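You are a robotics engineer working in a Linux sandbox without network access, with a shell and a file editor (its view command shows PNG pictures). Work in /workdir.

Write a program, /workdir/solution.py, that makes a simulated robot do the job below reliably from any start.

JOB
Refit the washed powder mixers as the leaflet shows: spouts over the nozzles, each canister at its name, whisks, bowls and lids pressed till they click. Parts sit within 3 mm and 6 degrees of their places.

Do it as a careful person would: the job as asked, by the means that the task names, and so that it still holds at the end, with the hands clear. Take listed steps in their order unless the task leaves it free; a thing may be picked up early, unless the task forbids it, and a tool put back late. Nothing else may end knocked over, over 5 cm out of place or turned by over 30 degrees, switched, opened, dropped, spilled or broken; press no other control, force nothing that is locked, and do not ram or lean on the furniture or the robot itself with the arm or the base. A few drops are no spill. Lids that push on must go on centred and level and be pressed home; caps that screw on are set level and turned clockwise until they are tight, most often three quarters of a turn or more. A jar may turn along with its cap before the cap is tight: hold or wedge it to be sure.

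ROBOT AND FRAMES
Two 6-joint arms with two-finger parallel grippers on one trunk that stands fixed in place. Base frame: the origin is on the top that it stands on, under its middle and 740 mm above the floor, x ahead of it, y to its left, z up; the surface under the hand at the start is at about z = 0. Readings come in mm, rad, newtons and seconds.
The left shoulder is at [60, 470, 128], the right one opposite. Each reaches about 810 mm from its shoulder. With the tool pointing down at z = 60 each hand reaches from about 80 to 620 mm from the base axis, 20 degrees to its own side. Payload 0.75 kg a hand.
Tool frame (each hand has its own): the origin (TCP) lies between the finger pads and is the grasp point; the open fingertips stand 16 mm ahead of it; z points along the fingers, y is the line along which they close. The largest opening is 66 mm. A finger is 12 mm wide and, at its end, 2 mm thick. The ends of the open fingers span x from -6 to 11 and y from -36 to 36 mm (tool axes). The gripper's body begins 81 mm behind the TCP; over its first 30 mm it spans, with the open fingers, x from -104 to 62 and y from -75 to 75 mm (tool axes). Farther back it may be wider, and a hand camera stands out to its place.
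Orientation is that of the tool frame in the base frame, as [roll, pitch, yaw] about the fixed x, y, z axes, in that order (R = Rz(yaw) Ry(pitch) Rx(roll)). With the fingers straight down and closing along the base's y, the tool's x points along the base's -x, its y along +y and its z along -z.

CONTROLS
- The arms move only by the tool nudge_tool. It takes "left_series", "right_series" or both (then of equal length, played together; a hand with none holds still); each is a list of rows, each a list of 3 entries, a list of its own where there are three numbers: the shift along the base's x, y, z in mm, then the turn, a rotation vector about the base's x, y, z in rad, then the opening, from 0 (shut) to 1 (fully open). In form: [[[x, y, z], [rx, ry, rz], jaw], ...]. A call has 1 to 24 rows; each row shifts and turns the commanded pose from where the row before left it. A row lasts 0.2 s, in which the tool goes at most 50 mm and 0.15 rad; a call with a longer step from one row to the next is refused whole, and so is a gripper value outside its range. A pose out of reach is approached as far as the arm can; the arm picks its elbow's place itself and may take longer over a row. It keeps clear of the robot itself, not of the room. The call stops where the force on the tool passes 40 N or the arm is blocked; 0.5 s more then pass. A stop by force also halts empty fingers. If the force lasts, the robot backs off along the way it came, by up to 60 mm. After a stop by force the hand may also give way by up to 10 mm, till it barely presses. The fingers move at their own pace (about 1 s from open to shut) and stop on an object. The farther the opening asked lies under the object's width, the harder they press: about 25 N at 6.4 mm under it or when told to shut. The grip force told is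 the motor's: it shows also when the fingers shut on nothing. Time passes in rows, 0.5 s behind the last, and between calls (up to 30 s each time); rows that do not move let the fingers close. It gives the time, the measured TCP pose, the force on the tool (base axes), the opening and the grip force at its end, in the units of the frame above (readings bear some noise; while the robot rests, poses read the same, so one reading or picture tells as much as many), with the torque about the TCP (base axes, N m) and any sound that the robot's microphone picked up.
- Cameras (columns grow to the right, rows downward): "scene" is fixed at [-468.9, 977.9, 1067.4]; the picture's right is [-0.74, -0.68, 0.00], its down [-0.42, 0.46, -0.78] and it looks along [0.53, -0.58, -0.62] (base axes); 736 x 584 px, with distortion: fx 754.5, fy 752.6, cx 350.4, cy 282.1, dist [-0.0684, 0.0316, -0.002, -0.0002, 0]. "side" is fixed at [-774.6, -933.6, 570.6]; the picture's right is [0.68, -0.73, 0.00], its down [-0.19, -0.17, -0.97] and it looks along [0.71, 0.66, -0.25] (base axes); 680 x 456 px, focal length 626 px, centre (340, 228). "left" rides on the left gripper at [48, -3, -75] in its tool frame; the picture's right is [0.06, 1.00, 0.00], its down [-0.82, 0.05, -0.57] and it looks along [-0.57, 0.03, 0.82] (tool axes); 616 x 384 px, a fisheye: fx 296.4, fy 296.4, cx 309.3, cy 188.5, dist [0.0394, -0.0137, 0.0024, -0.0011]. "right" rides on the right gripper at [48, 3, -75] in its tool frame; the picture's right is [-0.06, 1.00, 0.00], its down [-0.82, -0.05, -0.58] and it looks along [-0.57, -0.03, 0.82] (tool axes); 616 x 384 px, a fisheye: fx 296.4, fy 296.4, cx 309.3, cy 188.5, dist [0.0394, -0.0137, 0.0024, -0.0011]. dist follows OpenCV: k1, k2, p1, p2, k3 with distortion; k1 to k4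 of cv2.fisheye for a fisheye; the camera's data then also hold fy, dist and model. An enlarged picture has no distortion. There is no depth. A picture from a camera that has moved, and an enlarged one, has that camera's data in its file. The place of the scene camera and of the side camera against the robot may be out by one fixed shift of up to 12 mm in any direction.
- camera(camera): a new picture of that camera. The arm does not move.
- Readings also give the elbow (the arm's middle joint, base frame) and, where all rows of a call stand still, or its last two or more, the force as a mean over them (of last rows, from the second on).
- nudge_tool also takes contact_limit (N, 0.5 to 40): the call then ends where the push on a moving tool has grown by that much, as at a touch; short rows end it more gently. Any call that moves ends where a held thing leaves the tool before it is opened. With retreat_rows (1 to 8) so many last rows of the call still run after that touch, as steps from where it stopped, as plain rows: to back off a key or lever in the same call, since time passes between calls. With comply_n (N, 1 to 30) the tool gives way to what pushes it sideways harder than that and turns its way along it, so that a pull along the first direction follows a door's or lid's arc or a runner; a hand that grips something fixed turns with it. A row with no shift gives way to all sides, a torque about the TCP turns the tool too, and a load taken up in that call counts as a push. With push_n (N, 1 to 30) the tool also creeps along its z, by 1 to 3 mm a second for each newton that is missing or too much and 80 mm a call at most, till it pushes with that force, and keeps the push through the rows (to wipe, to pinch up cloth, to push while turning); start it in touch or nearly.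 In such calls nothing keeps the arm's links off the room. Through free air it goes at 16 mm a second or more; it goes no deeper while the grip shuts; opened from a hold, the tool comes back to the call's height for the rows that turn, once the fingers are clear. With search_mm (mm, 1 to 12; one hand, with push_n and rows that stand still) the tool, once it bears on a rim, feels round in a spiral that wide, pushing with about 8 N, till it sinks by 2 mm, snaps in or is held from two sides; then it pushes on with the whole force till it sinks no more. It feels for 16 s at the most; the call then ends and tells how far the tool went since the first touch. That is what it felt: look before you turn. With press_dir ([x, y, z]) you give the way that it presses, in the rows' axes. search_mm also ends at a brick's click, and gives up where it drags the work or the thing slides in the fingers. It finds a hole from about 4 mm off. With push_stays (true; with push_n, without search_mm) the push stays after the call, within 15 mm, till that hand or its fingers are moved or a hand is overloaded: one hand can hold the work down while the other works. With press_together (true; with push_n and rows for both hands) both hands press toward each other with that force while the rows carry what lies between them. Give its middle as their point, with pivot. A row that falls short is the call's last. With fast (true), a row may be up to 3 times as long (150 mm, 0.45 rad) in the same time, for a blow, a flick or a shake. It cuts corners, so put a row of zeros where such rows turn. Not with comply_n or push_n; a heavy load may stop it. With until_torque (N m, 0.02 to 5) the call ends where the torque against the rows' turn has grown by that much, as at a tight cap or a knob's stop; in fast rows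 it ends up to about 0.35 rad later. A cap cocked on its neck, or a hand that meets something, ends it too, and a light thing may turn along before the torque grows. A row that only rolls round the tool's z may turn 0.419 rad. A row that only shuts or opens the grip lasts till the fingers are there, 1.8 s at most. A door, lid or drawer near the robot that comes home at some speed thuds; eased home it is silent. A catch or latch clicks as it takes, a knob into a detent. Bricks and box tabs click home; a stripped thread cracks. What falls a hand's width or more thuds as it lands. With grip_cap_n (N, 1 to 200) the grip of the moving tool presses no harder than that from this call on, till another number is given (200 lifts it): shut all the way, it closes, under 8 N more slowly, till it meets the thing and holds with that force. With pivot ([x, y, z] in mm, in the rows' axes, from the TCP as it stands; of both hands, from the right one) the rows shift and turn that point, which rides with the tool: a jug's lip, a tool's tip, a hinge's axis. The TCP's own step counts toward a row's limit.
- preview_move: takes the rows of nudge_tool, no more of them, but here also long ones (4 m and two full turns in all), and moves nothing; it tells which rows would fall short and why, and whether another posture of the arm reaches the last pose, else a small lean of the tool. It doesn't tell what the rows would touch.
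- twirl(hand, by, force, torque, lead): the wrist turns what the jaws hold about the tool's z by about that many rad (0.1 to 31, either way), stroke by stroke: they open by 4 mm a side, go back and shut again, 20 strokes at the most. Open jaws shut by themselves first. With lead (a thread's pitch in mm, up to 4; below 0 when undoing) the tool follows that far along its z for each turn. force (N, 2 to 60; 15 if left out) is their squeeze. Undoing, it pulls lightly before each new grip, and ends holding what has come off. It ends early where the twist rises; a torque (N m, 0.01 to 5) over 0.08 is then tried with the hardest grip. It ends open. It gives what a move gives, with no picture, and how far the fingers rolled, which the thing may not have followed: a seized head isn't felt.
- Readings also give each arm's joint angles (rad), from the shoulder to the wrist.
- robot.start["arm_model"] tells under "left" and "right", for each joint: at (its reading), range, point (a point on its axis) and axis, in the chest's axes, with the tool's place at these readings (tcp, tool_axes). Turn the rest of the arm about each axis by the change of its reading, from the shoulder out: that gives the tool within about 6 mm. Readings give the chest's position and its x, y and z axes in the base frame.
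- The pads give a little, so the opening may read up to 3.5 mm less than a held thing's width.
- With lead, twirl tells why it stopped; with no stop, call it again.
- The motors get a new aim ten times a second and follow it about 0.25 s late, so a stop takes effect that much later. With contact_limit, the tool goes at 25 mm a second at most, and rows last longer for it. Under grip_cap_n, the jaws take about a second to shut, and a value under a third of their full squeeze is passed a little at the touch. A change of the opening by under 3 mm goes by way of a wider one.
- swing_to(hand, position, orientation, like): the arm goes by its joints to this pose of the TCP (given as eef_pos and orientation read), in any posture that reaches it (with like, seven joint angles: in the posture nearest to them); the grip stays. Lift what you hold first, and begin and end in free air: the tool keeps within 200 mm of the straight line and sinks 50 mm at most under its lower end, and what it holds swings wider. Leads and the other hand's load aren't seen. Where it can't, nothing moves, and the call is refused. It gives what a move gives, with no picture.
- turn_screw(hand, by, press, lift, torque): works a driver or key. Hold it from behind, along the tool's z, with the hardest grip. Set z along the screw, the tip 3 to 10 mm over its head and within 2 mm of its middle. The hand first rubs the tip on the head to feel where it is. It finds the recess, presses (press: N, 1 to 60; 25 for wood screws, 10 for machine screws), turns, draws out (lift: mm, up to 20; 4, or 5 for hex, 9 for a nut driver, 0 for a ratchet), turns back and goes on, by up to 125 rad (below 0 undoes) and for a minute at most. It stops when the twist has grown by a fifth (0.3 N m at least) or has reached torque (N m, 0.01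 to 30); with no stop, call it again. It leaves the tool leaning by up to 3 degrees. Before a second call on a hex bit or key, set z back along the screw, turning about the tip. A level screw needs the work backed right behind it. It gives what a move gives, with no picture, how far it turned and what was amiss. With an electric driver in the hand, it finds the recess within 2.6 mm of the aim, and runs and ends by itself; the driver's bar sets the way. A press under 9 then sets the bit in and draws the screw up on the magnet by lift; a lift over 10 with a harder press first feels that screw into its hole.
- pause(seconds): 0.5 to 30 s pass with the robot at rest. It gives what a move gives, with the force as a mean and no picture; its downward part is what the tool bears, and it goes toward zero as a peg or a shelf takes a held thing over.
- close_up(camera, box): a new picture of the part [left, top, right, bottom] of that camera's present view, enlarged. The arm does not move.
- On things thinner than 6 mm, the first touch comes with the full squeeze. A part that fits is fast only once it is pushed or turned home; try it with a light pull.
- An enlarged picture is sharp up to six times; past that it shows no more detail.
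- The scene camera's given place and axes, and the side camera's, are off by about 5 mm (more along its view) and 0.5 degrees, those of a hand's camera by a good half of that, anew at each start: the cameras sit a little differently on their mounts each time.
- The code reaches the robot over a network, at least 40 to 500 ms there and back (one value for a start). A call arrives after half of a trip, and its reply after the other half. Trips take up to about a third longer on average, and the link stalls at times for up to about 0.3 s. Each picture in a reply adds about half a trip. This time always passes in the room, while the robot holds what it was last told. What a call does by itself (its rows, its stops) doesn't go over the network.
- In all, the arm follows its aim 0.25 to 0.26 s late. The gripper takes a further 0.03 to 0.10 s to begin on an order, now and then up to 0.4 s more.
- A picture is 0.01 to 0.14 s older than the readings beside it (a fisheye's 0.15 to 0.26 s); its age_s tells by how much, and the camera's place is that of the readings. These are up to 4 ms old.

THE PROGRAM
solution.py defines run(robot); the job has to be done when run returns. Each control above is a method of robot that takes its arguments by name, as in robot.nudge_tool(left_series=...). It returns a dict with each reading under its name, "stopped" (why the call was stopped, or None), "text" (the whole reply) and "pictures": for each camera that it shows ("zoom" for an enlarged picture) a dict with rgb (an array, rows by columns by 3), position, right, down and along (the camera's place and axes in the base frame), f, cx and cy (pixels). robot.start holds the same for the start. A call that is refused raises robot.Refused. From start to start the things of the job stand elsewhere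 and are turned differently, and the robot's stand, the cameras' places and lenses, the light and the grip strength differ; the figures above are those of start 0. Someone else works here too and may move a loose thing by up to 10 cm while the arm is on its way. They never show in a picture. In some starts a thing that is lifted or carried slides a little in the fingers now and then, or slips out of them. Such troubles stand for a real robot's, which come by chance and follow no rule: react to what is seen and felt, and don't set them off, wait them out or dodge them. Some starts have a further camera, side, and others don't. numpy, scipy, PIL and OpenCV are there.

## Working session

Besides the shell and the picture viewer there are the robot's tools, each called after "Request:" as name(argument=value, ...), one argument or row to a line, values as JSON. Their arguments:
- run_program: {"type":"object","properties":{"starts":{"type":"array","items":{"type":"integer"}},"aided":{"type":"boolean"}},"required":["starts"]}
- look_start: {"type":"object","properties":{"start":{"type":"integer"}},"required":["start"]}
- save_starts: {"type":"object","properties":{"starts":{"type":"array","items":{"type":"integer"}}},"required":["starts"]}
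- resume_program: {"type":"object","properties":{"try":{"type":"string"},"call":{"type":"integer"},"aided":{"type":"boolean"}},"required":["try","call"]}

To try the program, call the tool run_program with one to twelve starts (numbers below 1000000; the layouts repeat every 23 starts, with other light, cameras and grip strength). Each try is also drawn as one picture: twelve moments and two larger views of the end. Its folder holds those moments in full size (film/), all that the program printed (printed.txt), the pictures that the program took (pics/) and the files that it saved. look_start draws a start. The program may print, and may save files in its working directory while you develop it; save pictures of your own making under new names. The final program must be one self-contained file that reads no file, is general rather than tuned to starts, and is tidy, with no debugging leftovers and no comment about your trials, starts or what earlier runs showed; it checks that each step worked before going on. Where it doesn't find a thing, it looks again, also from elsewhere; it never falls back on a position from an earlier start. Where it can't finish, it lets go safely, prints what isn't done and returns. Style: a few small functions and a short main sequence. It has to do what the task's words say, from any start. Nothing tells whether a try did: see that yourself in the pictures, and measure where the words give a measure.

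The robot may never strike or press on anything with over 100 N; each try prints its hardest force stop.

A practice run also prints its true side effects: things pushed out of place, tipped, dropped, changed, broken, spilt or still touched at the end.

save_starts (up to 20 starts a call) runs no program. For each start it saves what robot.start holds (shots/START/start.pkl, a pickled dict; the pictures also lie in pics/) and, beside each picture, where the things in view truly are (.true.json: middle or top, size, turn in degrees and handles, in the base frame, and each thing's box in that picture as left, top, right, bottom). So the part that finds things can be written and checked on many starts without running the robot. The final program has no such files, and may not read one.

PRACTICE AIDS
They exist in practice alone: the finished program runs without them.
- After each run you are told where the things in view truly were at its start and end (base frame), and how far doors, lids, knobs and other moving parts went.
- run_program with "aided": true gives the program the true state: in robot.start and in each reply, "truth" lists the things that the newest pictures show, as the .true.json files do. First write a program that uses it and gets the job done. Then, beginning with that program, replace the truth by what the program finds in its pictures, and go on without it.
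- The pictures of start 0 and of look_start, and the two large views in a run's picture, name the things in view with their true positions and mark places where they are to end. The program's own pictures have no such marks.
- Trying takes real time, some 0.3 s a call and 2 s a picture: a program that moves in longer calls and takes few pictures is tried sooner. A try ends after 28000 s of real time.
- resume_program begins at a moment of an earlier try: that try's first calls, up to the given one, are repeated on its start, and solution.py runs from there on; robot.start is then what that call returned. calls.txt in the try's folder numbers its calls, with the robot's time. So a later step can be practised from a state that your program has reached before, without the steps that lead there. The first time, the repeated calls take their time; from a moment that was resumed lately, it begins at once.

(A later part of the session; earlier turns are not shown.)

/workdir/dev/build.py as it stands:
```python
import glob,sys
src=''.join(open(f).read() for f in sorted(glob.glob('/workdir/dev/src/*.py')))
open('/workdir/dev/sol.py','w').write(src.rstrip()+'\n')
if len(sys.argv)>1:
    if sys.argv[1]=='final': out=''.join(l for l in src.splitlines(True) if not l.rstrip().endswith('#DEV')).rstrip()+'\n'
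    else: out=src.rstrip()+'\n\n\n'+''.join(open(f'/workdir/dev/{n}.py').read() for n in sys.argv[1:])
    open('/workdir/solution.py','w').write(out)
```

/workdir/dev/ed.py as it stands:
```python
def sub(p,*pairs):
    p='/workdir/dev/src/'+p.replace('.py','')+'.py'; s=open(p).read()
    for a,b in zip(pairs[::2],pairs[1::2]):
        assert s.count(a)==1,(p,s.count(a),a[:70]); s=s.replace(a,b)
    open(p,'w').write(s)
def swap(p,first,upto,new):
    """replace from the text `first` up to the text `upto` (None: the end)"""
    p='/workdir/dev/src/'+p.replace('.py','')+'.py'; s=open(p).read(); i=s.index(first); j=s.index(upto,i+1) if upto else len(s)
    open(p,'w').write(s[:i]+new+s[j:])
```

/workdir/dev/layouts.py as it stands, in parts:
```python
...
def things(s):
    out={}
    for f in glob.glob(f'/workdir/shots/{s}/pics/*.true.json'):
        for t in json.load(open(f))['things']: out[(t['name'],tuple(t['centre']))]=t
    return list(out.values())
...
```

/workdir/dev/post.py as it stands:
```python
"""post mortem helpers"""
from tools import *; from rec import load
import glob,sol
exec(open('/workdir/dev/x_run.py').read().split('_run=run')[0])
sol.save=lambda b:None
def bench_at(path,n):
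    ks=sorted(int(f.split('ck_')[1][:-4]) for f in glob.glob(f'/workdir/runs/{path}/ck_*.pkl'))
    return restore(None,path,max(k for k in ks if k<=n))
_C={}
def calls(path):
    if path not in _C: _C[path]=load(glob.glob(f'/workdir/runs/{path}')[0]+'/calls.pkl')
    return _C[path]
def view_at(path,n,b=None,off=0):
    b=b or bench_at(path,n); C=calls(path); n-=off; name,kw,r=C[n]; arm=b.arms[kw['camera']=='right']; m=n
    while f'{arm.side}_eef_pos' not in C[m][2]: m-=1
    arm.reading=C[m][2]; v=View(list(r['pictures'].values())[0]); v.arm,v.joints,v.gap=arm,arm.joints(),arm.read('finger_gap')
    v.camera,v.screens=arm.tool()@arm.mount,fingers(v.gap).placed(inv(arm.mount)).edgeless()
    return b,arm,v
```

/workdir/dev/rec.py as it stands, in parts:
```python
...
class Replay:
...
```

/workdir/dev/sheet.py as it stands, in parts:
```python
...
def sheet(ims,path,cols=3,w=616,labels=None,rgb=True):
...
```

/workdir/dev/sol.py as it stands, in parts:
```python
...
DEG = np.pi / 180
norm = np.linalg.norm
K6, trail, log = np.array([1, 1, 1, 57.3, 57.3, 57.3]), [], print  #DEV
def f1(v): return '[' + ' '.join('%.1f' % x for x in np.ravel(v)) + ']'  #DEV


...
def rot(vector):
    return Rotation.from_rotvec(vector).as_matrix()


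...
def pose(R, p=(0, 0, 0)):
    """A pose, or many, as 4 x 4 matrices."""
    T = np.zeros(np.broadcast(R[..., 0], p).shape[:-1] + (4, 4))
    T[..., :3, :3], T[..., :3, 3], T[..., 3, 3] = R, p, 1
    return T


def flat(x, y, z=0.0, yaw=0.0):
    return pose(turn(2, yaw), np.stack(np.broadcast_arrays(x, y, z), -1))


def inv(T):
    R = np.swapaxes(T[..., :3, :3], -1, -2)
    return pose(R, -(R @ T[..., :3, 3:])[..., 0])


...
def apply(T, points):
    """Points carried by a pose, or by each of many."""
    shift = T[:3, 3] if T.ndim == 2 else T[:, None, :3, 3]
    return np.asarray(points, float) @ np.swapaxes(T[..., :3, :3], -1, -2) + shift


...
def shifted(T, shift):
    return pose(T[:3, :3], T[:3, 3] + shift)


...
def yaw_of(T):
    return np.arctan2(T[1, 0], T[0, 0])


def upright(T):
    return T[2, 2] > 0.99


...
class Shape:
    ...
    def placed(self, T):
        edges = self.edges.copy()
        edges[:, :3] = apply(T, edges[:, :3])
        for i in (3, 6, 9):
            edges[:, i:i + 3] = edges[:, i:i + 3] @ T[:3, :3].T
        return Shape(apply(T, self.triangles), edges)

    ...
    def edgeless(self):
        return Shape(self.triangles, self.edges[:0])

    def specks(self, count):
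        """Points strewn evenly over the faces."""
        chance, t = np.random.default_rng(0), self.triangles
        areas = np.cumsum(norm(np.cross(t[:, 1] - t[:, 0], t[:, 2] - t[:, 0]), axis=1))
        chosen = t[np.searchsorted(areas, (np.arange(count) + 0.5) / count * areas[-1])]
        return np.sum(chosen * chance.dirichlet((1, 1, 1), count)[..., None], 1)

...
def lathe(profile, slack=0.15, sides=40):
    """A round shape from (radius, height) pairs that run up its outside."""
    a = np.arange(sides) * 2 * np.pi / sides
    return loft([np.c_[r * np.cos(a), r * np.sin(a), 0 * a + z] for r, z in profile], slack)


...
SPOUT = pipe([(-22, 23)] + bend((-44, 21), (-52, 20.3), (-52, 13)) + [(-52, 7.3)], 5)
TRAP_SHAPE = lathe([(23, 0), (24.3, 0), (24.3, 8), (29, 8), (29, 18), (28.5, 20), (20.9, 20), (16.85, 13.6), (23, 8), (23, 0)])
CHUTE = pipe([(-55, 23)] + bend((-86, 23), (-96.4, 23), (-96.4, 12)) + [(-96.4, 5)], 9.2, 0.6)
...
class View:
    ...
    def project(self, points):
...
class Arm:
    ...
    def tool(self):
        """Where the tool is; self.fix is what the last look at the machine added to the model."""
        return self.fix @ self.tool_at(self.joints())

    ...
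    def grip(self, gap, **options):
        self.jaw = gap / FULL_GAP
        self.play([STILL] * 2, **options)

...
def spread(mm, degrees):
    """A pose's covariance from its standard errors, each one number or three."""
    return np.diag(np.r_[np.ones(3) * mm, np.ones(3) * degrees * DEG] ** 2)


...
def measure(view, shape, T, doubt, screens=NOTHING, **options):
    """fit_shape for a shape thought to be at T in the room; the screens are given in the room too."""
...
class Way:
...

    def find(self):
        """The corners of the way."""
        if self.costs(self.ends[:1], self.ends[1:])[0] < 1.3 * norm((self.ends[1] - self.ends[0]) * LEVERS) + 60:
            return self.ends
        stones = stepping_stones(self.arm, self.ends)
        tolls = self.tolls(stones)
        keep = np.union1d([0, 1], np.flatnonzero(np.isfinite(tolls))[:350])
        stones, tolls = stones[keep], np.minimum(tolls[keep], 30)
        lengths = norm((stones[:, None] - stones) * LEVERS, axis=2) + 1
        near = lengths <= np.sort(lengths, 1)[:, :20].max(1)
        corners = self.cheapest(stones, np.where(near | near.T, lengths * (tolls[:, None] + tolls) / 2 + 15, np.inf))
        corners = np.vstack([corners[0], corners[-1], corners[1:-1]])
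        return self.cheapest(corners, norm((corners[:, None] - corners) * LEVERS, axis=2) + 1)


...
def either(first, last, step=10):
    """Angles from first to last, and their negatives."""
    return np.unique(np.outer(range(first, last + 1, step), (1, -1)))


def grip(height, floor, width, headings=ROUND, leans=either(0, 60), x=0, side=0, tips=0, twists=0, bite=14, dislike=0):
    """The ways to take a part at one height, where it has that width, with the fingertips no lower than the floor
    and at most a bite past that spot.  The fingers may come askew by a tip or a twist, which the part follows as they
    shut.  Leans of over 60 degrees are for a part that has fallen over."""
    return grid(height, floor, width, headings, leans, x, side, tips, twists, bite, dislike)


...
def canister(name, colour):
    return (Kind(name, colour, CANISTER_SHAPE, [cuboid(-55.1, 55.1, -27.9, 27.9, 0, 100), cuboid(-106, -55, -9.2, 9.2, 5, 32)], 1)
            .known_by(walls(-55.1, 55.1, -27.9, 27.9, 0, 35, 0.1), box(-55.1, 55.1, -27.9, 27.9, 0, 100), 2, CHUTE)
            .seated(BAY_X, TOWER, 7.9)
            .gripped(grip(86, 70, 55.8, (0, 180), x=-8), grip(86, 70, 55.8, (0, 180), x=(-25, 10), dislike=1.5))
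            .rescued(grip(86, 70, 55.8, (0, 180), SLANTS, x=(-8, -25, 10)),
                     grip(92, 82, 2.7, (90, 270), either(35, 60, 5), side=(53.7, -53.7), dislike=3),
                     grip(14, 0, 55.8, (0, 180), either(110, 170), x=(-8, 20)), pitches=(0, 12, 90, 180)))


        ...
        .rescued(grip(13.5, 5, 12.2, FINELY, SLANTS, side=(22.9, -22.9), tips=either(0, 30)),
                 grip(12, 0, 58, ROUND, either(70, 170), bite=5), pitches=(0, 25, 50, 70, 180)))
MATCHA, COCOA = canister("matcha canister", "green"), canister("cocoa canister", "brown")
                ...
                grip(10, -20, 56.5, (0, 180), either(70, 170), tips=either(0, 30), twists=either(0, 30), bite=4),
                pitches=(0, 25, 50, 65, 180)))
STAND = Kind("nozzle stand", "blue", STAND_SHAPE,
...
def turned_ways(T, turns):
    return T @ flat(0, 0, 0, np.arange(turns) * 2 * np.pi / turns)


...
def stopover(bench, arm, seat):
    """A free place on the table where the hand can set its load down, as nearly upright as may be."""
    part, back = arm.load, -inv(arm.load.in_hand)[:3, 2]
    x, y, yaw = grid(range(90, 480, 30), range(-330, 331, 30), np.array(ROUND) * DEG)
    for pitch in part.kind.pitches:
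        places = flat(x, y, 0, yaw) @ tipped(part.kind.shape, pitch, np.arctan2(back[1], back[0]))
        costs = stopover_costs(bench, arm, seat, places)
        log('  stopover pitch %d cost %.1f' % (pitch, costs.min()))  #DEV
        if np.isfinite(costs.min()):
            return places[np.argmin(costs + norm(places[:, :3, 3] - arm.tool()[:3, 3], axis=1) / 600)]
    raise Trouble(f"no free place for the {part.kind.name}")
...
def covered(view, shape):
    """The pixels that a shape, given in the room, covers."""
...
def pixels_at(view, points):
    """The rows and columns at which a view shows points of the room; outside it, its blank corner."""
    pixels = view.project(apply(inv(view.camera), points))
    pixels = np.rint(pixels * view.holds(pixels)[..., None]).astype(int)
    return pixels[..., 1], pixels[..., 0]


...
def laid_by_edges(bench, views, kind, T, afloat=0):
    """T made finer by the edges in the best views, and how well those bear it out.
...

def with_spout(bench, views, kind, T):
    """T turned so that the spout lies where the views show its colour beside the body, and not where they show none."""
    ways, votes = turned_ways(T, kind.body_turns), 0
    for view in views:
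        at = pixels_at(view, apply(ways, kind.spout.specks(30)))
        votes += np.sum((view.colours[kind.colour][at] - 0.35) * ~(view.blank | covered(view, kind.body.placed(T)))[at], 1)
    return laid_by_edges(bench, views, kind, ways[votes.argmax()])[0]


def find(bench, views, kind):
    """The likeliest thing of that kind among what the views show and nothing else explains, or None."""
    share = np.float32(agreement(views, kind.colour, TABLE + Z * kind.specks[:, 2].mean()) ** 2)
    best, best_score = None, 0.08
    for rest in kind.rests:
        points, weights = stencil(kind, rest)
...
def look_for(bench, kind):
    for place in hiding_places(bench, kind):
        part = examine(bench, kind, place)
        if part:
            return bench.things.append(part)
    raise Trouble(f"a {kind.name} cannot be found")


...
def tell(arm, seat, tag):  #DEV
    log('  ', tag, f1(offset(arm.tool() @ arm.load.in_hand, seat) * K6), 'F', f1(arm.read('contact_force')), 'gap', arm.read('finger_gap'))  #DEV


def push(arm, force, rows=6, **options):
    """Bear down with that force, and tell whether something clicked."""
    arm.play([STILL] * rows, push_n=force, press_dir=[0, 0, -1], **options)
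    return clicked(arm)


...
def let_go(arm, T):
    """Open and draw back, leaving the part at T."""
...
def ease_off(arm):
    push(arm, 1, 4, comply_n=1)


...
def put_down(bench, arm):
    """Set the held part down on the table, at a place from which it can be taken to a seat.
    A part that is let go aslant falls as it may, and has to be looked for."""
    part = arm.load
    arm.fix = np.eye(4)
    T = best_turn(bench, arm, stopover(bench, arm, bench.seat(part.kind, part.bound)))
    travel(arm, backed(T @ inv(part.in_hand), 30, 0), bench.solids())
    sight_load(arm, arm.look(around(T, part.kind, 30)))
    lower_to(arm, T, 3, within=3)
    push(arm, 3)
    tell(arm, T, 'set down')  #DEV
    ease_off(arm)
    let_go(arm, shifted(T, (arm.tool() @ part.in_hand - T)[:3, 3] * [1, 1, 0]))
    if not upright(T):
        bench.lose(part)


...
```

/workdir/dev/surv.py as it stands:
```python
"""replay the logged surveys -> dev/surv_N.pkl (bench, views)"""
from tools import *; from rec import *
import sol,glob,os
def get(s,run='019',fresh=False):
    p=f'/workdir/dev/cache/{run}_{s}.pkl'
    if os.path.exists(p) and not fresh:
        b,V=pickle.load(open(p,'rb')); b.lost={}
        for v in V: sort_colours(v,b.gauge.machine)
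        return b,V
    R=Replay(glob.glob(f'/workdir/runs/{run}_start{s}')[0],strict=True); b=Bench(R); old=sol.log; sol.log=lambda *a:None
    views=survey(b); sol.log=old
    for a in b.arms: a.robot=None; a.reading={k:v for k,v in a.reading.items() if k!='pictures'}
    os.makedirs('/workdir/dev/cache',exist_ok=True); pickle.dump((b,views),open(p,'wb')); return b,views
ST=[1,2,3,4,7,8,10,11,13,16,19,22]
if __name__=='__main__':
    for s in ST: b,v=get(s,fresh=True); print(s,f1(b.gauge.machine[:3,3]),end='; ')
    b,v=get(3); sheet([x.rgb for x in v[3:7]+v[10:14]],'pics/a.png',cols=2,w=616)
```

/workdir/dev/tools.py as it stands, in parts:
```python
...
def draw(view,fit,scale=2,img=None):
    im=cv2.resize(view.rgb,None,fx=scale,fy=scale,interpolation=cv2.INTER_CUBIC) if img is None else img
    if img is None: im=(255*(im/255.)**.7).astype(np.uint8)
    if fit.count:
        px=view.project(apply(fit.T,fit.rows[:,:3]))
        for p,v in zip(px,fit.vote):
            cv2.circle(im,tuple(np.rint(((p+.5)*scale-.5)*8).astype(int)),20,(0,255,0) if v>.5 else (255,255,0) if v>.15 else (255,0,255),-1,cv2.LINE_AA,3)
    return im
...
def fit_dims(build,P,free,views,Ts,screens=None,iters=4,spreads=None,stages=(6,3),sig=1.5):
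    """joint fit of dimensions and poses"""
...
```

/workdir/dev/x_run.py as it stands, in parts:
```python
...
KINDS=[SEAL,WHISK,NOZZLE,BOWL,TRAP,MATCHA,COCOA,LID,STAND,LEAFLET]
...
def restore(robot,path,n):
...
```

View /workdir/pics/a.png

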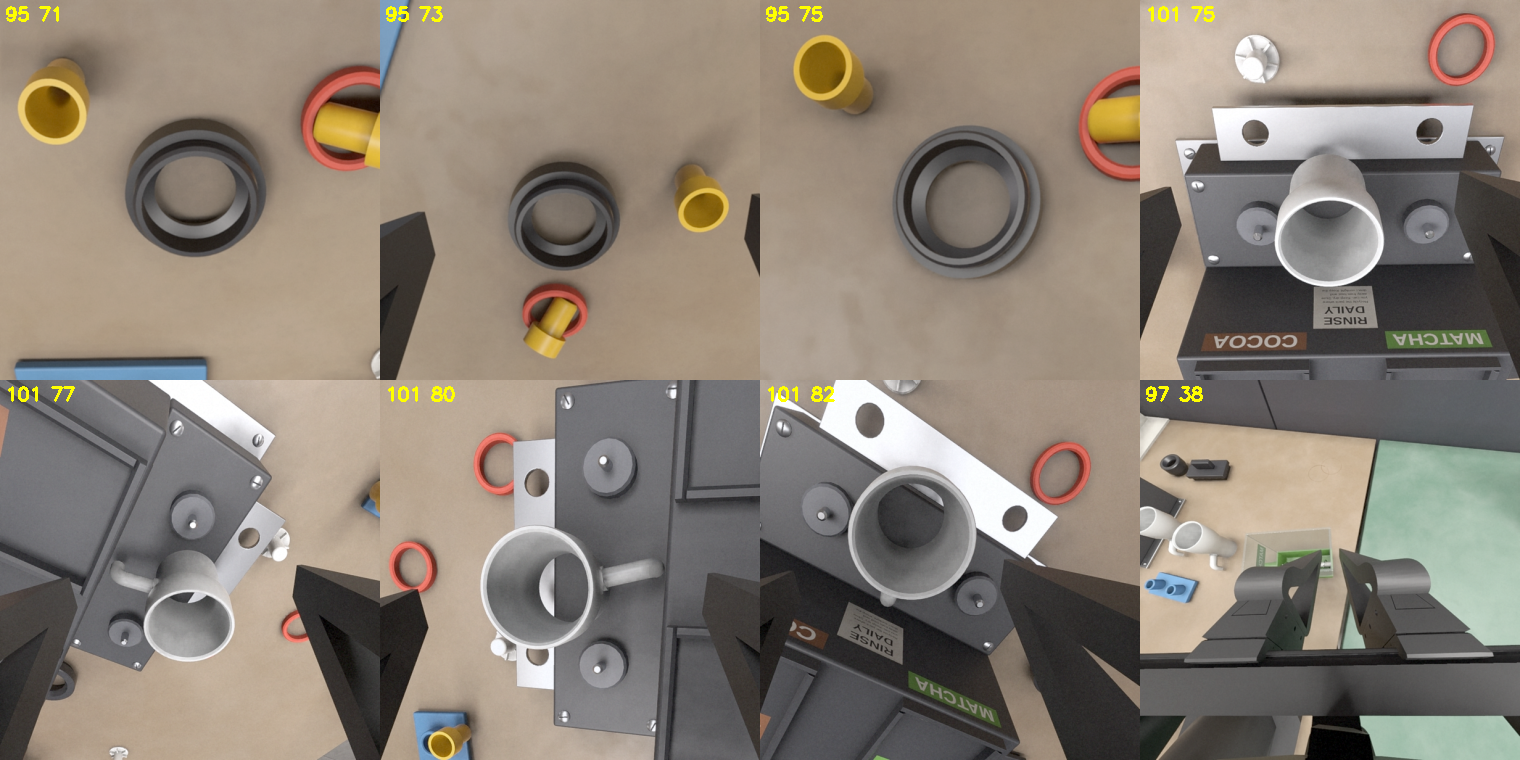

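```bash
cd /workdir; cat dev/src/d_view.py | sed -n 1,128p; cat dev/x_run.py
```

```text
# ------------------------------------------------------------------ vision

class View:
    """One picture, with its lens.  Points are given in the camera's own axes."""

    def __init__(self, picture):
        self.rgb = picture["rgb"]
        self.stated = from_axes([picture["right"], picture["down"], picture["along"]], picture["position"])
        self.focal = np.array([picture["f"], picture.get("fy", picture["f"])])
        self.centre = np.array([picture["cx"], picture["cy"]]) - 0.5
        self.model, self.dist = picture.get("model"), picture.get("dist")
        self.size = np.array(self.rgb.shape[1::-1])
        self.tones = cv2.GaussianBlur(self.rgb.astype(np.float32), (0, 0), 0.8) + 12

    def project(self, points):
        xy = points[..., :2] / np.maximum(points[..., 2:], 1e-3)
        r = np.maximum(norm(xy, axis=-1, keepdims=True), 1e-9)
        if self.model == "fisheye":
            a = np.arctan(r)
            xy = xy / r * a * np.polyval([*self.dist[::-1], 1], a * a)
        elif self.model:
            k1, k2, p1, p2, k3 = self.dist
            x, y, rr = xy[..., :1], xy[..., 1:], np.minimum(r * r, 1)
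            xy = xy * np.polyval([k3, k2, k1, 1], rr) + np.concatenate(
                [2 * p1 * x * y + p2 * (rr + 2 * x * x), p1 * (rr + 2 * y * y) + 2 * p2 * x * y], -1)
        return xy * self.focal + self.centre

    def holds(self, pixels, border=3):
        return np.all((pixels > border) & (pixels < self.size - 1 - border), -1)


def sample(image, pixels):
    grid = pixels.reshape(-1, pixels.shape[-2], 2).astype(np.float32)
    values = cv2.remap(image, grid[..., 0], grid[..., 1], cv2.INTER_LINEAR, borderMode=cv2.BORDER_REPLICATE)
    return values.reshape(pixels.shape[:-1] + image.shape[2:])


def seen_edges(view, shape, T, screens=NOTHING):
    """The edge rows of a shape at T that the picture shows, past the screens (both in camera axes)."""
    rows = shape.outline(inv(T)[:3, 3])
    points = apply(T, rows[:, :3])
    inside = (points[:, 2] > 10) & view.holds(view.project(points))
    rows, points = rows[inside], points[inside]
    return rows[~hidden(points, np.vstack([apply(T, shape.triangles), screens.triangles]))]


def traced(view, rows, T):
    """The edges' pixels and their unit normals in the picture."""
    points = apply(T, rows[:, :3])
    pixels = view.project(points)
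    along = unit(view.project(points + 0.1 * rows[:, 3:6] @ T[:3, :3].T) - pixels)
    return pixels, along[:, ::-1] * [-1, 1]


def steps_across(view, pixels, normals, reach, keep=4):
    """The strongest steps of tone across each edge: where they lie along its normal, and their strength."""
    across = np.arange(-reach - 2, reach + 3)
    line = pixels[:, None] + across[:, None] * normals[:, None]
    side = (normals[:, ::-1] * [1, -1])[:, None]
    profile = sum(sample(view.tones, line + k * side) for k in (-1.5, 0, 1.5)) / 3
    slope = norm(profile[:, 2:] - profile[:, :-2], axis=2)
    before, here, after = slope[:, :-2], slope[:, 1:-1], slope[:, 2:]
    peaks = np.where((here >= before) & (here > after), here / profile[:, 2:-2].mean(2), 0)
    places = across[2:-2] + 0.5 * (after - before) / np.maximum(2 * here - before - after, 1e-6)
    best = np.argsort(-peaks, axis=1)[:, :keep]
    return np.take_along_axis(places, best, 1), np.take_along_axis(peaks, best, 1)


def pixel_jacobian(view, rows, T, normals):
    """How a step of the pose (as for moved) carries each edge along its normal."""
    points = apply(T, rows[:, :3])
    pixels = view.project(points)
    slope = np.stack([np.sum((view.project(points + 0.01 * e) - pixels) * normals, 1) / 0.01 for e in (X, Y, Z)], 1)
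    return np.hstack([slope, np.cross(points - T[:3, 3], slope)])


def best_shift(view, pixels, normals, weights, reach):
    """The shift of the whole outline in the picture that lays it best on edges of the same direction."""
    gx, gy = (cv2.Sobel(np.log(cv2.GaussianBlur(view.tones, (0, 0), 1.0)), cv2.CV_32F, i, 1 - i, scale=0.25) for i in (1, 0))
    field = np.dstack([np.sum(gx * gx - gy * gy, 2), np.sum(2 * gx * gy, 2)])
    field /= norm(field, axis=2, keepdims=True) + 0.01
    field = np.pad(cv2.GaussianBlur(field, (0, 0), 1.0), ((reach, reach), (reach, reach), (0, 0)))
    doubled = np.c_[normals[:, 0] ** 2 - normals[:, 1] ** 2, 2 * normals[:, 0] * normals[:, 1]] * weights[:, None]
    score = np.zeros((2 * reach + 1,) * 2, np.float32)
    for (u, v), d in list(zip(np.rint(pixels).astype(int), doubled.astype(np.float32)))[::1 + len(pixels) // 700]:
        score += field[v:v + 2 * reach + 1, u:u + 2 * reach + 1] @ d
    return np.array(np.unravel_index(score.argmax(), score.shape))[::-1] - reach


class Fit:
    """A shape's pose in a camera's axes, the weight of that finding, and how well the edges bore it out."""

    def __init__(self, T, weight=np.zeros((6, 6)), support=0.0, count=0):
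        self.T, self.weight, self.support, self.count = T, weight, support, count


def fit_shape(view, shape, start, spread, screens=NOTHING, reach=0, stages=(10, 5, 3)):
    """Lay a shape on the picture's edges.  spread is the covariance of the start pose;
    with reach the outline is first sought that many pixels around."""
    prior, T = np.linalg.inv(spread), start
    for stage, span in enumerate(stages):
        rows = seen_edges(view, shape, T, screens)
        if len(rows) < 12:
            return Fit(start)
        pixels, normals = traced(view, rows, T)
        if reach and stage == 0:
            shift = best_shift(view, pixels, normals, 1 / (0.3 + rows[:, 13]), reach)
            J = pixel_jacobian(view, rows, T, normals) / np.sqrt(len(rows) / 10)
            T = moved(T, np.linalg.solve(J.T @ J + prior, J.T @ (normals @ shift) / np.sqrt(len(rows) / 10)))
            pixels, normals = traced(view, rows, T)
        places, strength = steps_across(view, pixels, normals, span)
        trust = np.clip((strength - 0.03) / 0.12, 0, 1) * np.sqrt(strength / (strength[:, :1] + 1e-6))
        noise = np.hypot(0.45, rows[:, 13] * view.focal[0] / norm(apply(T, rows[:, :3]), axis=1))
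        J = pixel_jacobian(view, rows, T, normals)
        for width in span * np.array([0.6, 0.45, 0.3, 0.2, 0.15]):
            miss = places - np.sum((view.project(apply(T, rows[:, :3])) - pixels) * normals, 1)[:, None]
            scale = np.hypot(width, 1.5 * noise)[:, None]
            votes = trust * np.exp(-0.5 * (miss / scale) ** 2)
            pick = votes.argmax(1)[:, None]
            vote, miss = (np.take_along_axis(a, pick, 1)[:, 0] for a in (votes, miss))
            w = vote / (6 * (noise ** 2 + 0.3 * width ** 2))
            weight = J.T @ (J * w[:, None])
            T = moved(T, np.linalg.solve(weight + prior, J.T @ (w * miss) - prior @ offset(T, start)))
    fit = Fit(T, weight, np.average(vote, weights=1 / (0.3 + rows[:, 13])), len(rows))
    fit.rows, fit.vote, fit.miss, fit.normals, fit.w = rows, vote, miss, normals, w  #DEV
    return fit


import sys,time,pickle,traceback,glob; sys.path.insert(0,'/workdir/dev')
from rec import Recorder
KINDS=[SEAL,WHISK,NOZZLE,BOWL,TRAP,MATCHA,COCOA,LID,STAND,LEAFLET]
def save(b):
    A=[{k:(v.__dict__ if k=='lens' else b.things.index(v) if k=='load' and v else v) for k,v in a.__dict__.items() if k!='robot'} for a in b.arms]
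    TH=[{**t.__dict__,'kind':KINDS.index(t.kind)} for t in b.things]
    pickle.dump((A,b.gauge.machine,TH,b.wall,b.area,{KINDS.index(k):v for k,v in b.lost.items()}),open(f'ck_{b.arms[0].robot.n}.pkl','wb'))
def restore(robot,path,n):
    A,M,TH,wall,area,lost=pickle.load(open(glob.glob(f'/workdir/runs/{path}/ck_{n}.pkl')[0],'rb')); b=Bench.__new__(Bench); b.arms=[]; b.things=[]
    if robot: robot.n=n
    b.wall,b.area,b.lost=wall,area,{KINDS[k]:v for k,v in lost.items()}
    for d in TH: t=Thing(None,None); t.__dict__.update(d); t.kind=KINDS[d['kind']]; b.things.append(t)
    for d in A:
        a=Arm.__new__(Arm); a.__dict__.update(d); a.shunned=[]; a.robot=robot; a.lens=View.__new__(View); a.lens.__dict__.update(d['lens']); b.arms.append(a)
        a.load=None if d['load'] is None else b.things[d['load']]
    b.gauge=Gauge(b.arms,M)
    return b
_run=run
def run(robot):
    out=sys.stdout; sys.stdout=open('log.txt','w',buffering=1); t=time.time(); robot=Recorder(robot)
    try:
        if RESUME:
            b=restore(robot,*RESUME); HOOK(b); free_hands(b)
            for kind,lanes in steps(55.0): refit(b,kind,lanes)
            b.clear_for(None)
        else: _run(robot)
    except Exception: print(traceback.format_exc()[-1200:])
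    print('END real %.0f cpu %.0f calls %d'%(time.time()-t,time.process_time(),robot.n))
RESUME=None
HOOK=lambda b:None
```

```bash
cd /workdir; export OMP_NUM_THREADS=1 OPENBLAS_NUM_THREADS=1; rm -f pics/a.png; python3 dev/build.py >/dev/null; cat > dev/t36.py <<'E'
from post import *
P0=dict(si=21.3,so=24.3,sh=8,ro=29,ri=16.85,zi=13.6,zc=8,rc=21.3,top=20)
def build(si,so,sh,ro,ri,zi,zc,rc,top): return lathe([(si,0),(so,0),(so,sh),(ro,sh),(ro,18),(28.5,top),(20.9,top),(ri,zi),(rc,zc),(si,0)])
path='026_start95'; V=[];Ts=[];ims=[]
T0=flat(130.2,-170.4,20)@pose(rot(np.pi*X))
for n in (71,73,75):
    b,arm,v=view_at(path,n); V.append(v)
    for S in (TRAP_SHAPE,build(**P0)):
        f=measure(v,S,T0,spread(3,3),reach=20,stages=(10,6,3)); print(n,'%.2f'%f.support,f.T[:3,3],f.T[:3,2])
    Ts.append(inv(v.camera)@f.T)
P,Ts,fits=fit_dims(build,P0,['si','so','sh','ri','zi'],V,Ts,spreads=[spread(1.5,1)]*3)
for v,f in zip(V,fits):
    im=draw(v,f,2); c=(v.project(f.T[:3,3])*2).astype(int); r=int(38*v.focal[0]/norm(f.T[:3,3])*2); ims.append(im[max(0,c[1]-r):c[1]+r,max(0,c[0]-r):c[0]+r])
sheet(ims,'pics/a.png',cols=3,w=420)
E
python3 dev/t36.py
```

```text
71 0.42 [ 131.58 -169.7    13.76] [-0.   -0.01 -1.  ]
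71 0.65 [ 129.21 -169.86   21.81] [ 0. -0. -1.]
73 0.44 [ 129.4  -168.63   15.84] [ 0.04  0.03 -1.  ]
73 0.65 [ 130.52 -170.23   22.18] [-0.    0.01 -1.  ]
75 0.48 [ 129.7  -169.27   12.7 ] [ 0.   -0.06 -1.  ]
75 0.69 [ 130.4  -169.28   21.2 ] [-0. -0. -1.]
si=21.89(0.04)  so=24.18(0.04)  sh=7.99(0.13)  ri=16.92(0.05)  zi=13.05(0.16)
support [0.82, 0.78, 0.87]
```

View /workdir/pics/a.png

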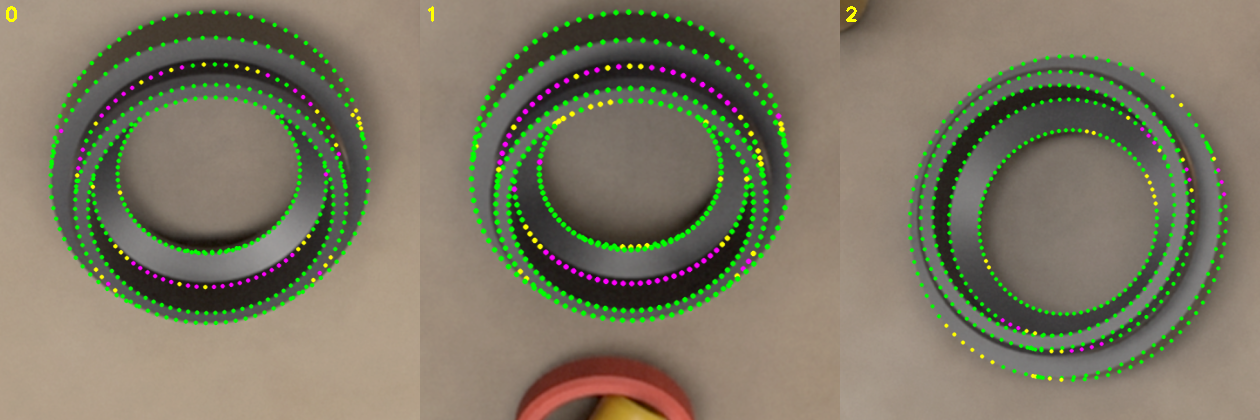

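```bash
cd /workdir; export OMP_NUM_THREADS=1 OPENBLAS_NUM_THREADS=1; sed -i "s/^P0=.*/P0=dict(si=21.9,so=24.2,sh=8,ro=29,ri=16.9,zi=13.1,zc=8.8,rc=21.9,top=20)/; s/\['si','so','sh','ri','zi'\]/['si','so','sh','ri','zi','zc']/" dev/t36.py; python3 dev/t36.py | tail -2; cat dev/src/f_gauge.py | head -40; cat dev/ed.py
```

```text
si=21.88(0.04)  so=24.16(0.04)  sh=8.04(0.13)  ri=16.91(0.05)  zi=13.13(0.17)  zc=10.76(0.16)
support [0.88, 0.84, 0.9]
# ------------------------------------------------------------- calibration

def spread(mm, degrees):
    """A pose's covariance from its standard errors, each one number or three."""
    return np.diag(np.r_[np.ones(3) * mm, np.ones(3) * degrees * DEG] ** 2)


def lever(arm):
    """Carries a small step about one point to a point that lies by arm from it."""
    return np.block([[np.eye(3), -np.cross(np.eye(3), arm)], [np.zeros((3, 3)), np.eye(3)]])


def both(R):
    return np.kron(np.eye(2), R)


def camera_doubt(view, T, mm, degrees):
    """The covariance that a doubt about the camera's place lays on a thing at T."""
    A = lever(T[:3, 3] - view.camera[:3, 3])
    return A @ spread(mm, degrees) @ A.T


def measure(view, shape, T, doubt, screens=NOTHING, **options):
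    """fit_shape for a shape thought to be at T in the room; the screens are given in the room too."""
    eye = inv(view.camera)
    B = both(eye[:3, :3])
    fit = fit_shape(view, shape, eye @ T, B @ doubt @ B.T, view.screens + screens.placed(eye), **options)
    fit.seen, fit.T, fit.weight = fit.T, view.camera @ fit.T, B.T @ fit.weight @ B
    return fit


class Gauge:
    """Finds the machine's place and both arms' errors from the hand cameras' views of the machine."""

    ARM_DOUBT = np.r_[[0.04] * 6, 1e-6, 0.002, 0.007, 0.01, 0.01, 1e-6, [1.0] * 3, [0.005] * 3]
    MACHINE_DOUBT = np.array([100, 100, 0.3, 1e-4, 1e-4, 0.3])

    def __init__(self, arms, machine):
        self.arms, self.machine, self.sights = arms, machine, []
        self.prior = np.r_[self.ARM_DOUBT, self.ARM_DOUBT, self.MACHINE_DOUBT] ** -2
def sub(p,*pairs):
    p='/workdir/dev/src/'+p.replace('.py','')+'.py'; s=open(p).read()
    for a,b in zip(pairs[::2],pairs[1::2]):
        assert s.count(a)==1,(p,s.count(a),a[:70]); s=s.replace(a,b)
    open(p,'w').write(s)
def swap(p,first,upto,new):
    """replace from the text `first` up to the text `upto` (None: the end)"""
    p='/workdir/dev/src/'+p.replace('.py','')+'.py'; s=open(p).read(); i=s.index(first); j=s.index(upto,i+1) if upto else len(s)
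    open(p,'w').write(s[:i]+new+s[j:])
```

```bash
cd /workdir; export OMP_NUM_THREADS=1 OPENBLAS_NUM_THREADS=1; cat > /tmp/e1.py <<'E'
from ed import *
sub('c_models','TRAP_SHAPE = lathe([(23, 0), (24.3, 0), (24.3, 8), (29, 8), (29, 18), (28.5, 20), (20.9, 20), (16.85, 13.6), (23, 8), (23, 0)])',
 'TRAP_SHAPE = lathe([(21.9, 0), (24.2, 0), (24.2, 8), (29, 8), (29, 18), (28.5, 20), (20.9, 20), (16.9, 13.4), (21.9, 10.8), (21.9, 0)])')
sub('i_kinds','grip(92, 82, 2.7, (90, 270), either(35, 60, 5), side=(53.7, -53.7), dislike=3)','grip(101, 87, 2.7, (90, 270), either(35, 50, 5), side=(53.7, -53.7), bite=20, dislike=3)',
 'pitches=(0, 25, 50, 70, 180)','pitches=(0, 25, 50, 65, 75, 180)','pitches=(0, 25, 50, 65, 180)','pitches=(0, 25, 50, 65, 75, 180)')
sub('j_plan','''as nearly upright as may be."""''','''as nearly upright as may be.
    A part that is to tip upright from a steep slant is let go a little higher, to leave room for the hand."""''',
 'places = flat(x, y, 0, yaw) @','places = flat(x, y, 25 * (45 < pitch < 78), yaw) @')
sub('m_work','''    push(arm, 3)
    tell(arm, T, 'set down')  #DEV
    ease_off(arm)
    let_go(arm, shifted(T, (arm.tool() @ part.in_hand - T)[:3, 3] * [1, 1, 0]))
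''','''    if upright(T):
        push(arm, 3)
        tell(arm, T, 'set down')  #DEV
        ease_off(arm)
    let_go(arm, shifted(T, (arm.tool() @ part.in_hand - T)[:3, 3] * [1, 1, 0]))
''')
swap('l_find','def with_spout','def find(','''def with_spout(bench, views, kind, T):
    """T turned so that the spout lies where the views show its colour and its edges beside the body."""
    ways, votes, screens = turned_ways(T, kind.body_turns), 0, bench.screens(T) + kind.body.edgeless().placed(T)
    for view in views:
        at = pixels_at(view, apply(ways, kind.spout.specks(30)))
        votes += np.sum((view.colours[kind.colour][at] - 0.35) * ~(view.blank | covered(view, kind.body.placed(T)))[at], 1)
        if norm(view.camera[:3, 3] - T[:3, 3]) < 300:
            fits = [measure(view, kind.spout, way, spread(1.5, 2), screens, stages=(8, 4)) for way in ways]
            votes += np.array([(fit.support - 0.45) * fit.count for fit in fits])
    log('  spout votes', f1(np.sort(votes)[::-1][:8]))  #DEV
    return laid_by_edges(bench, views, kind, ways[votes.argmax()])[0]


''')
E
PYTHONPATH=$PYTHONPATH:dev python3 /tmp/e1.py; python3 dev/build.py; cat dev/t7.py; cat dev/t33.py; grep -n "def upright" -A3 dev/src/*.py
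```

```text
from surv import *; from truth import from_truth; from layouts import things
import time,sol
V_=len(sys.argv)>2; f0=sol.find
def check(b,V,s):
    t0=time.process_time(); TR=[(*from_truth(t),t) for t in things(s%23)]; out=[]
    def fnd(b,V,k):
        trail.clear(); th=f0(b,V,k)
        def err(T):
            c=[(norm(apply(T,(0,0,17))-t['centre']) if k is NOZZLE else norm((T-U)[:2,3]),U,t) for kk,U,t in TR if kk is k]
            if not c: return 0,0
            d,U,t=min(c,key=lambda x:x[0]); a=wrap((yaw_of(T)-yaw_of(U)-(np.pi/2 if k is STAND else 0))*k.turns)/k.turns/DEG if k.turns<3 else np.arccos(min(1,T[2,2]))/DEG-t['tilt']
            return d,a
        if V_: print(k.name,*['(%.0f,%.0f,%.0f t%.0f e%.0f/%.0f sh%.2f su%.2f)'%(*T[:3,3],np.arccos(min(1,T[2,2]))/DEG,*err(T),sh,su) for n,T,sh,su in trail])
        if th is None: out.append(k.name[:4]+':NONE'); return
        d,a=err(th.T); out.append('%s%.0f'%(k.name[:2],th.score*100)+('(%.0f/%.0f)!!'%(d,a) if d>5 or abs(a)>4 else '')); return th
    sol.find=fnd; take_stock(b,V); sol.find=f0
    print(s,'%.0fs'%(time.process_time()-t0),' '.join(out),'wall %.0f'%(b.wall[0][0,3]-b.wall[1][0]),f1(b.things[0].T[:2,3]))
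if __name__=='__main__':
    for s in (map(int,sys.argv[1].split(',')) if len(sys.argv)>1 else ST): check(*get(s),s)
from post import *; import sol
from rec import Replay,End
run,ck,want=sys.argv[1],int(sys.argv[2]),int(sys.argv[3])
r=Replay('runs/'+run); b=restore(r,run,ck)
_f=Arm.follow
def f(self,wp,pace):
    if r.n==want-1:
        wp=np.array(wp); print('start',self.joints(),self.true_joints()); print(wp[::3]); print('errors',self.errors); raise End('done')
    return _f(self,wp,pace)
Arm.follow=f; sol.log=lambda *a:None
_find=Way.find
def fi(self):
    c=_find(self)
    if r.n==want-1: print('corners',c,joint_room(self.arm,c))
    return c
Way.find=fi
try: sol.refit(b,LID,LANES)
except End as e: print(e)
dev/src/a_geom.py:96:def upright(T):
dev/src/a_geom.py-97-    return T[2, 2] > 0.99
dev/src/a_geom.py-98-
dev/src/a_geom.py-99-
```

```bash
cd /workdir; export OMP_NUM_THREADS=1 OPENBLAS_NUM_THREADS=1; cat > dev/t37.py <<'E'
"""replay an examine offline: RUN:lastcall:kind"""
from post import *; import sol,time
from rec import Replay,End
for a in sys.argv[1:]:
    run,ck,k=a.split(':'); r=Replay('runs/'+run); b=restore(r,run,int(ck)); t=time.time()
    try: sol.look_for(b,KINDS[int(k)]); T=b.things[-1].T; print(run,'FOUND',T[:3,3],'yaw %.0f'%(yaw_of(T)/DEG),'%.0fs'%(time.time()-t))
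    except (End,Trouble) as e: print(run,e)
E
ls runs/026_start{92,93,95,96,101}/ck_* | tr '\n' ' '; cat dev/rec.py | tail -22; (python3 -u dev/t7.py 2>&1 | grep -v -E "^(STOCK|green|  spout votes)" > /tmp/t7.txt &)
```

```text
runs/026_start101/ck_105.pkl runs/026_start101/ck_128.pkl runs/026_start101/ck_151.pkl runs/026_start101/ck_174.pkl runs/026_start101/ck_206.pkl runs/026_start101/ck_229.pkl runs/026_start101/ck_252.pkl runs/026_start101/ck_36.pkl runs/026_start101/ck_49.pkl runs/026_start101/ck_82.pkl runs/026_start92/ck_36.pkl runs/026_start92/ck_49.pkl runs/026_start92/ck_78.pkl runs/026_start93/ck_107.pkl runs/026_start93/ck_141.pkl runs/026_start93/ck_36.pkl runs/026_start93/ck_49.pkl runs/026_start93/ck_78.pkl runs/026_start95/ck_36.pkl runs/026_start95/ck_52.pkl runs/026_start96/ck_104.pkl runs/026_start96/ck_118.pkl runs/026_start96/ck_146.pkl runs/026_start96/ck_174.pkl runs/026_start96/ck_201.pkl runs/026_start96/ck_228.pkl runs/026_start96/ck_255.pkl runs/026_start96/ck_34.pkl runs/026_start96/ck_48.pkl runs/026_start96/ck_77.pkl             pickle.dump((name,kw,r),s.f); s.f.flush(); return r
        return call
def load(path):
    out=[]
    with open(path,'rb') as f:
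        while True:
            try: out.append(pickle.load(f))
            except (EOFError,pickle.UnpicklingError): return out
class End(BaseException): pass
class Replay:
    Refused=ValueError
    def __init__(s,path,strict=True):
        s.calls=load(path if path.endswith('.pkl') else path+'/calls.pkl'); s.start=s.calls[0][2]; s.n=0; s.strict=strict
    def __getattr__(s,name):
        def call(**kw):
            s.n+=1
            while s.n<len(s.calls) and s.calls[s.n][0]!=name:
                if s.strict: raise End(f'diverged at {s.n}: {name} vs {s.calls[s.n][0]}')
                s.n+=1
            if s.n>=len(s.calls): raise End('end of log')
            s.last=s.calls[s.n][2]; return s.last
        return call
```

```bash
cd /workdir; export OMP_NUM_THREADS=1 OPENBLAS_NUM_THREADS=1; python3 -u dev/t37.py 026_start95:52:4 026_start101:49:3 026_start92:49:3 026_start93:78:3 026_start93:107:3 2>&1 | grep -E "FOUND|votes|EXAM|Err|diver" | cut -c1-150; sleep 100; cat /tmp/t7.txt
```

```text
  EXAMINED steam trap 69 sup 0.29 gap -6.1 [475.6 -60.1 175.6] pitch 111 [(87, 0.0), (69, 0.0), (34, 0.0), (110, 0.18), (25, 0.21), (74, 0.0), (89, 0.
  EXAMINED steam trap 75 sup 0.86 gap 1.4 [130.0 -169.7 21.5] pitch 180 [(180, 0.86), (180, 0.86), (180, 0.86), (180, 0.86), (180, 0.86), (180, 0.86),
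026_start95 FOUND [ 130.03 -169.69   21.45] yaw 56 54s
  spout votes [-25.8 -34.0 -36.4 -38.2 -38.6 -44.4 -44.7 -45.0]
  EXAMINED bowl 66 sup 0.22 gap 16.4 [517.4 518.1 78.9] pitch 131 [(105, 0.11), (172, 0.04), (86, 0.13), (169, 0.11), (167, 0.07), (167, 0.07), (171, 
  spout votes [0.0 0.0 0.0 0.0 0.0 0.0 0.0 0.0]
  EXAMINED bowl 73 sup 0.53 gap -27.2 [444.8 -27.2 171.6] pitch 103 [(86, 0.0), (100, 0.0), (98, 0.47), (78, 0.43), (28, 0.0), (103, 0.53), (69, 0.0),
  spout votes [33.5 -17.1 -19.0 -22.3 -22.7 -22.8 -24.4 -25.3]
  EXAMINED bowl 80 sup 0.71 gap -1.8 [295.5 -8.9 53.1] pitch 1 [(1, 0.71), (0, 0.65), (0, 0.65), (1, 0.65), (1, 0.66), (1, 0.65), (0, 0.63), (1, 0.65)
026_start101 FOUND [295.54  -8.91  53.09] yaw -166 67s
  spout votes [83.3 69.3 17.5 12.1 1.6 0.0 0.0 0.0]
  EXAMINED bowl 62 sup 0.75 gap 0.1 [154.6 -219.2 23.9] pitch 83 [(111, 0.28), (83, 0.75), (106, 0.29), (75, 0.3), (84, 0.68), (68, 0.2), (109, 0.28),
026_start92 FOUND [ 154.57 -219.2    23.92] yaw 61 20s
  spout votes [60.7 -28.3 -35.9 -65.6 -66.2 -66.8 -67.9 -68.3]
  EXAMINED bowl 91 sup 0.74 gap -0.6 [151.8 260.4 61.5] pitch 180 [(180, 0.74), (180, 0.65), (180, 0.65), (180, 0.65), (180, 0.65), (180, 0.64), (180,
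026_start93 FOUND [151.79 260.4   61.45] yaw -138 21s
  spout votes [68.5 55.3 16.8 15.7 5.9 -0.3 -0.3 -0.4]
  EXAMINED bowl 123 sup 0.69 gap 0.1 [224.3 210.4 23.9] pitch 83 [(83, 0.69), (83, 0.69), (109, 0.17), (87, 0.3), (75, 0.22), (69, 0.27), (101, 0.39),
026_start93 FOUND [224.3  210.4   23.91] yaw 142 23s
1 13s le70 ma40 co20 li69 li64 st44 st43 bo56 bo54 no45 no35 no54 se49 se47 wh66 wh51 wall 788 [692.6 283.8]
2 15s le58 ma43 co19 li64 li47 st45 st40(6/0)!! bo54 bo45 no35 no21 no50 se47 se45 wh51 wh45 wall 740 [627.6 411.4]
3 14s le40 ma37 co14 li64 li59 st43 st42 bo53 bo50 no59 no43 no54 se45 se25 wh61 wh52 wall 788 [647.3 278.9]
4 14s le59 ma33(6/-0)!! co19(5/0)!! li64 li59 st40 st29 bo58 bo56 no39 no35 no55 se48 se43 wh61 wh51 wall 740 [628.0 391.3]
7 12s le46 ma38 co18 li69 li65 st50 st42 bo66 bo49 no40 no35 no54 se50 se43 wh63 wh50 wall 732 [638.7 362.2]
8 11s le76 ma31 co11 li64 li59 st49 st40 bo51 bo46 no40 no37 no52 se44 se43 wh64 wh64 wall 784 [664.1 341.8]
10 12s le77 ma42(5/-1)!! co22 li65 li62 st47 st39 bo55 bo54 no32 no31 no57 se50 se47 wh71 wh52 wall 736 [630.4 290.9]
11 11s le63(7/1)!! ma34(8/-0)!! co23(10/1)!! li66(10/1)!! li64(9/0)!! st35(10/0)!! st32(10/0)!! bo45(8/-0)!! bo43(7/-0)!! no34(8/0)!! no28(8/0)!! no42(9/0)!! se45(9/0)!! se39(10/0)!! wh59(10/0)!! wh48(9/0)!! wall 780 [674.8 328.8]
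13 11s le79 ma37(6/-0)!! co15(6/-1)!! li66(6/-1)!! li63 st46(5/0)!! st45(7/0)!! bo50 bo47 no32 no30 no47 se48 se45 wh49 wh29(6/0)!! wall 736 [634.6 318.4]
16 9s le61 ma45 co23(11/-1)!! li67(7/-0)!! li64(11/-1)!! st45(10/0)!! st42(7/0)!! bo61 bo54(6/-1)!! no62 no59(3/5)!! no57 se51(7/0)!! se47(9/0)!! wh60(10/0)!! wh34(9/0)!! wall 792 [691.8 387.4]
19 11s le59(7/-0)!! ma36 co16(9/-0)!! li60(6/-1)!! li59 st46(7/0)!! st41 bo55 bo50 no37 no35 no53 se48(7/0)!! se46(6/0)!! wh68(6/0)!! wh59 wall 788 [685.5 343.2]
22 11s le51 ma40 co22 li70 li65 st42 st40 bo54 bo53 no39 no32 no52 se52 se48 wh56 wh51 wall 740 [631.0 370.4]
```

```bash
cd /workdir; python3 dev/build.py x_fall
```

```text
(no output)
```

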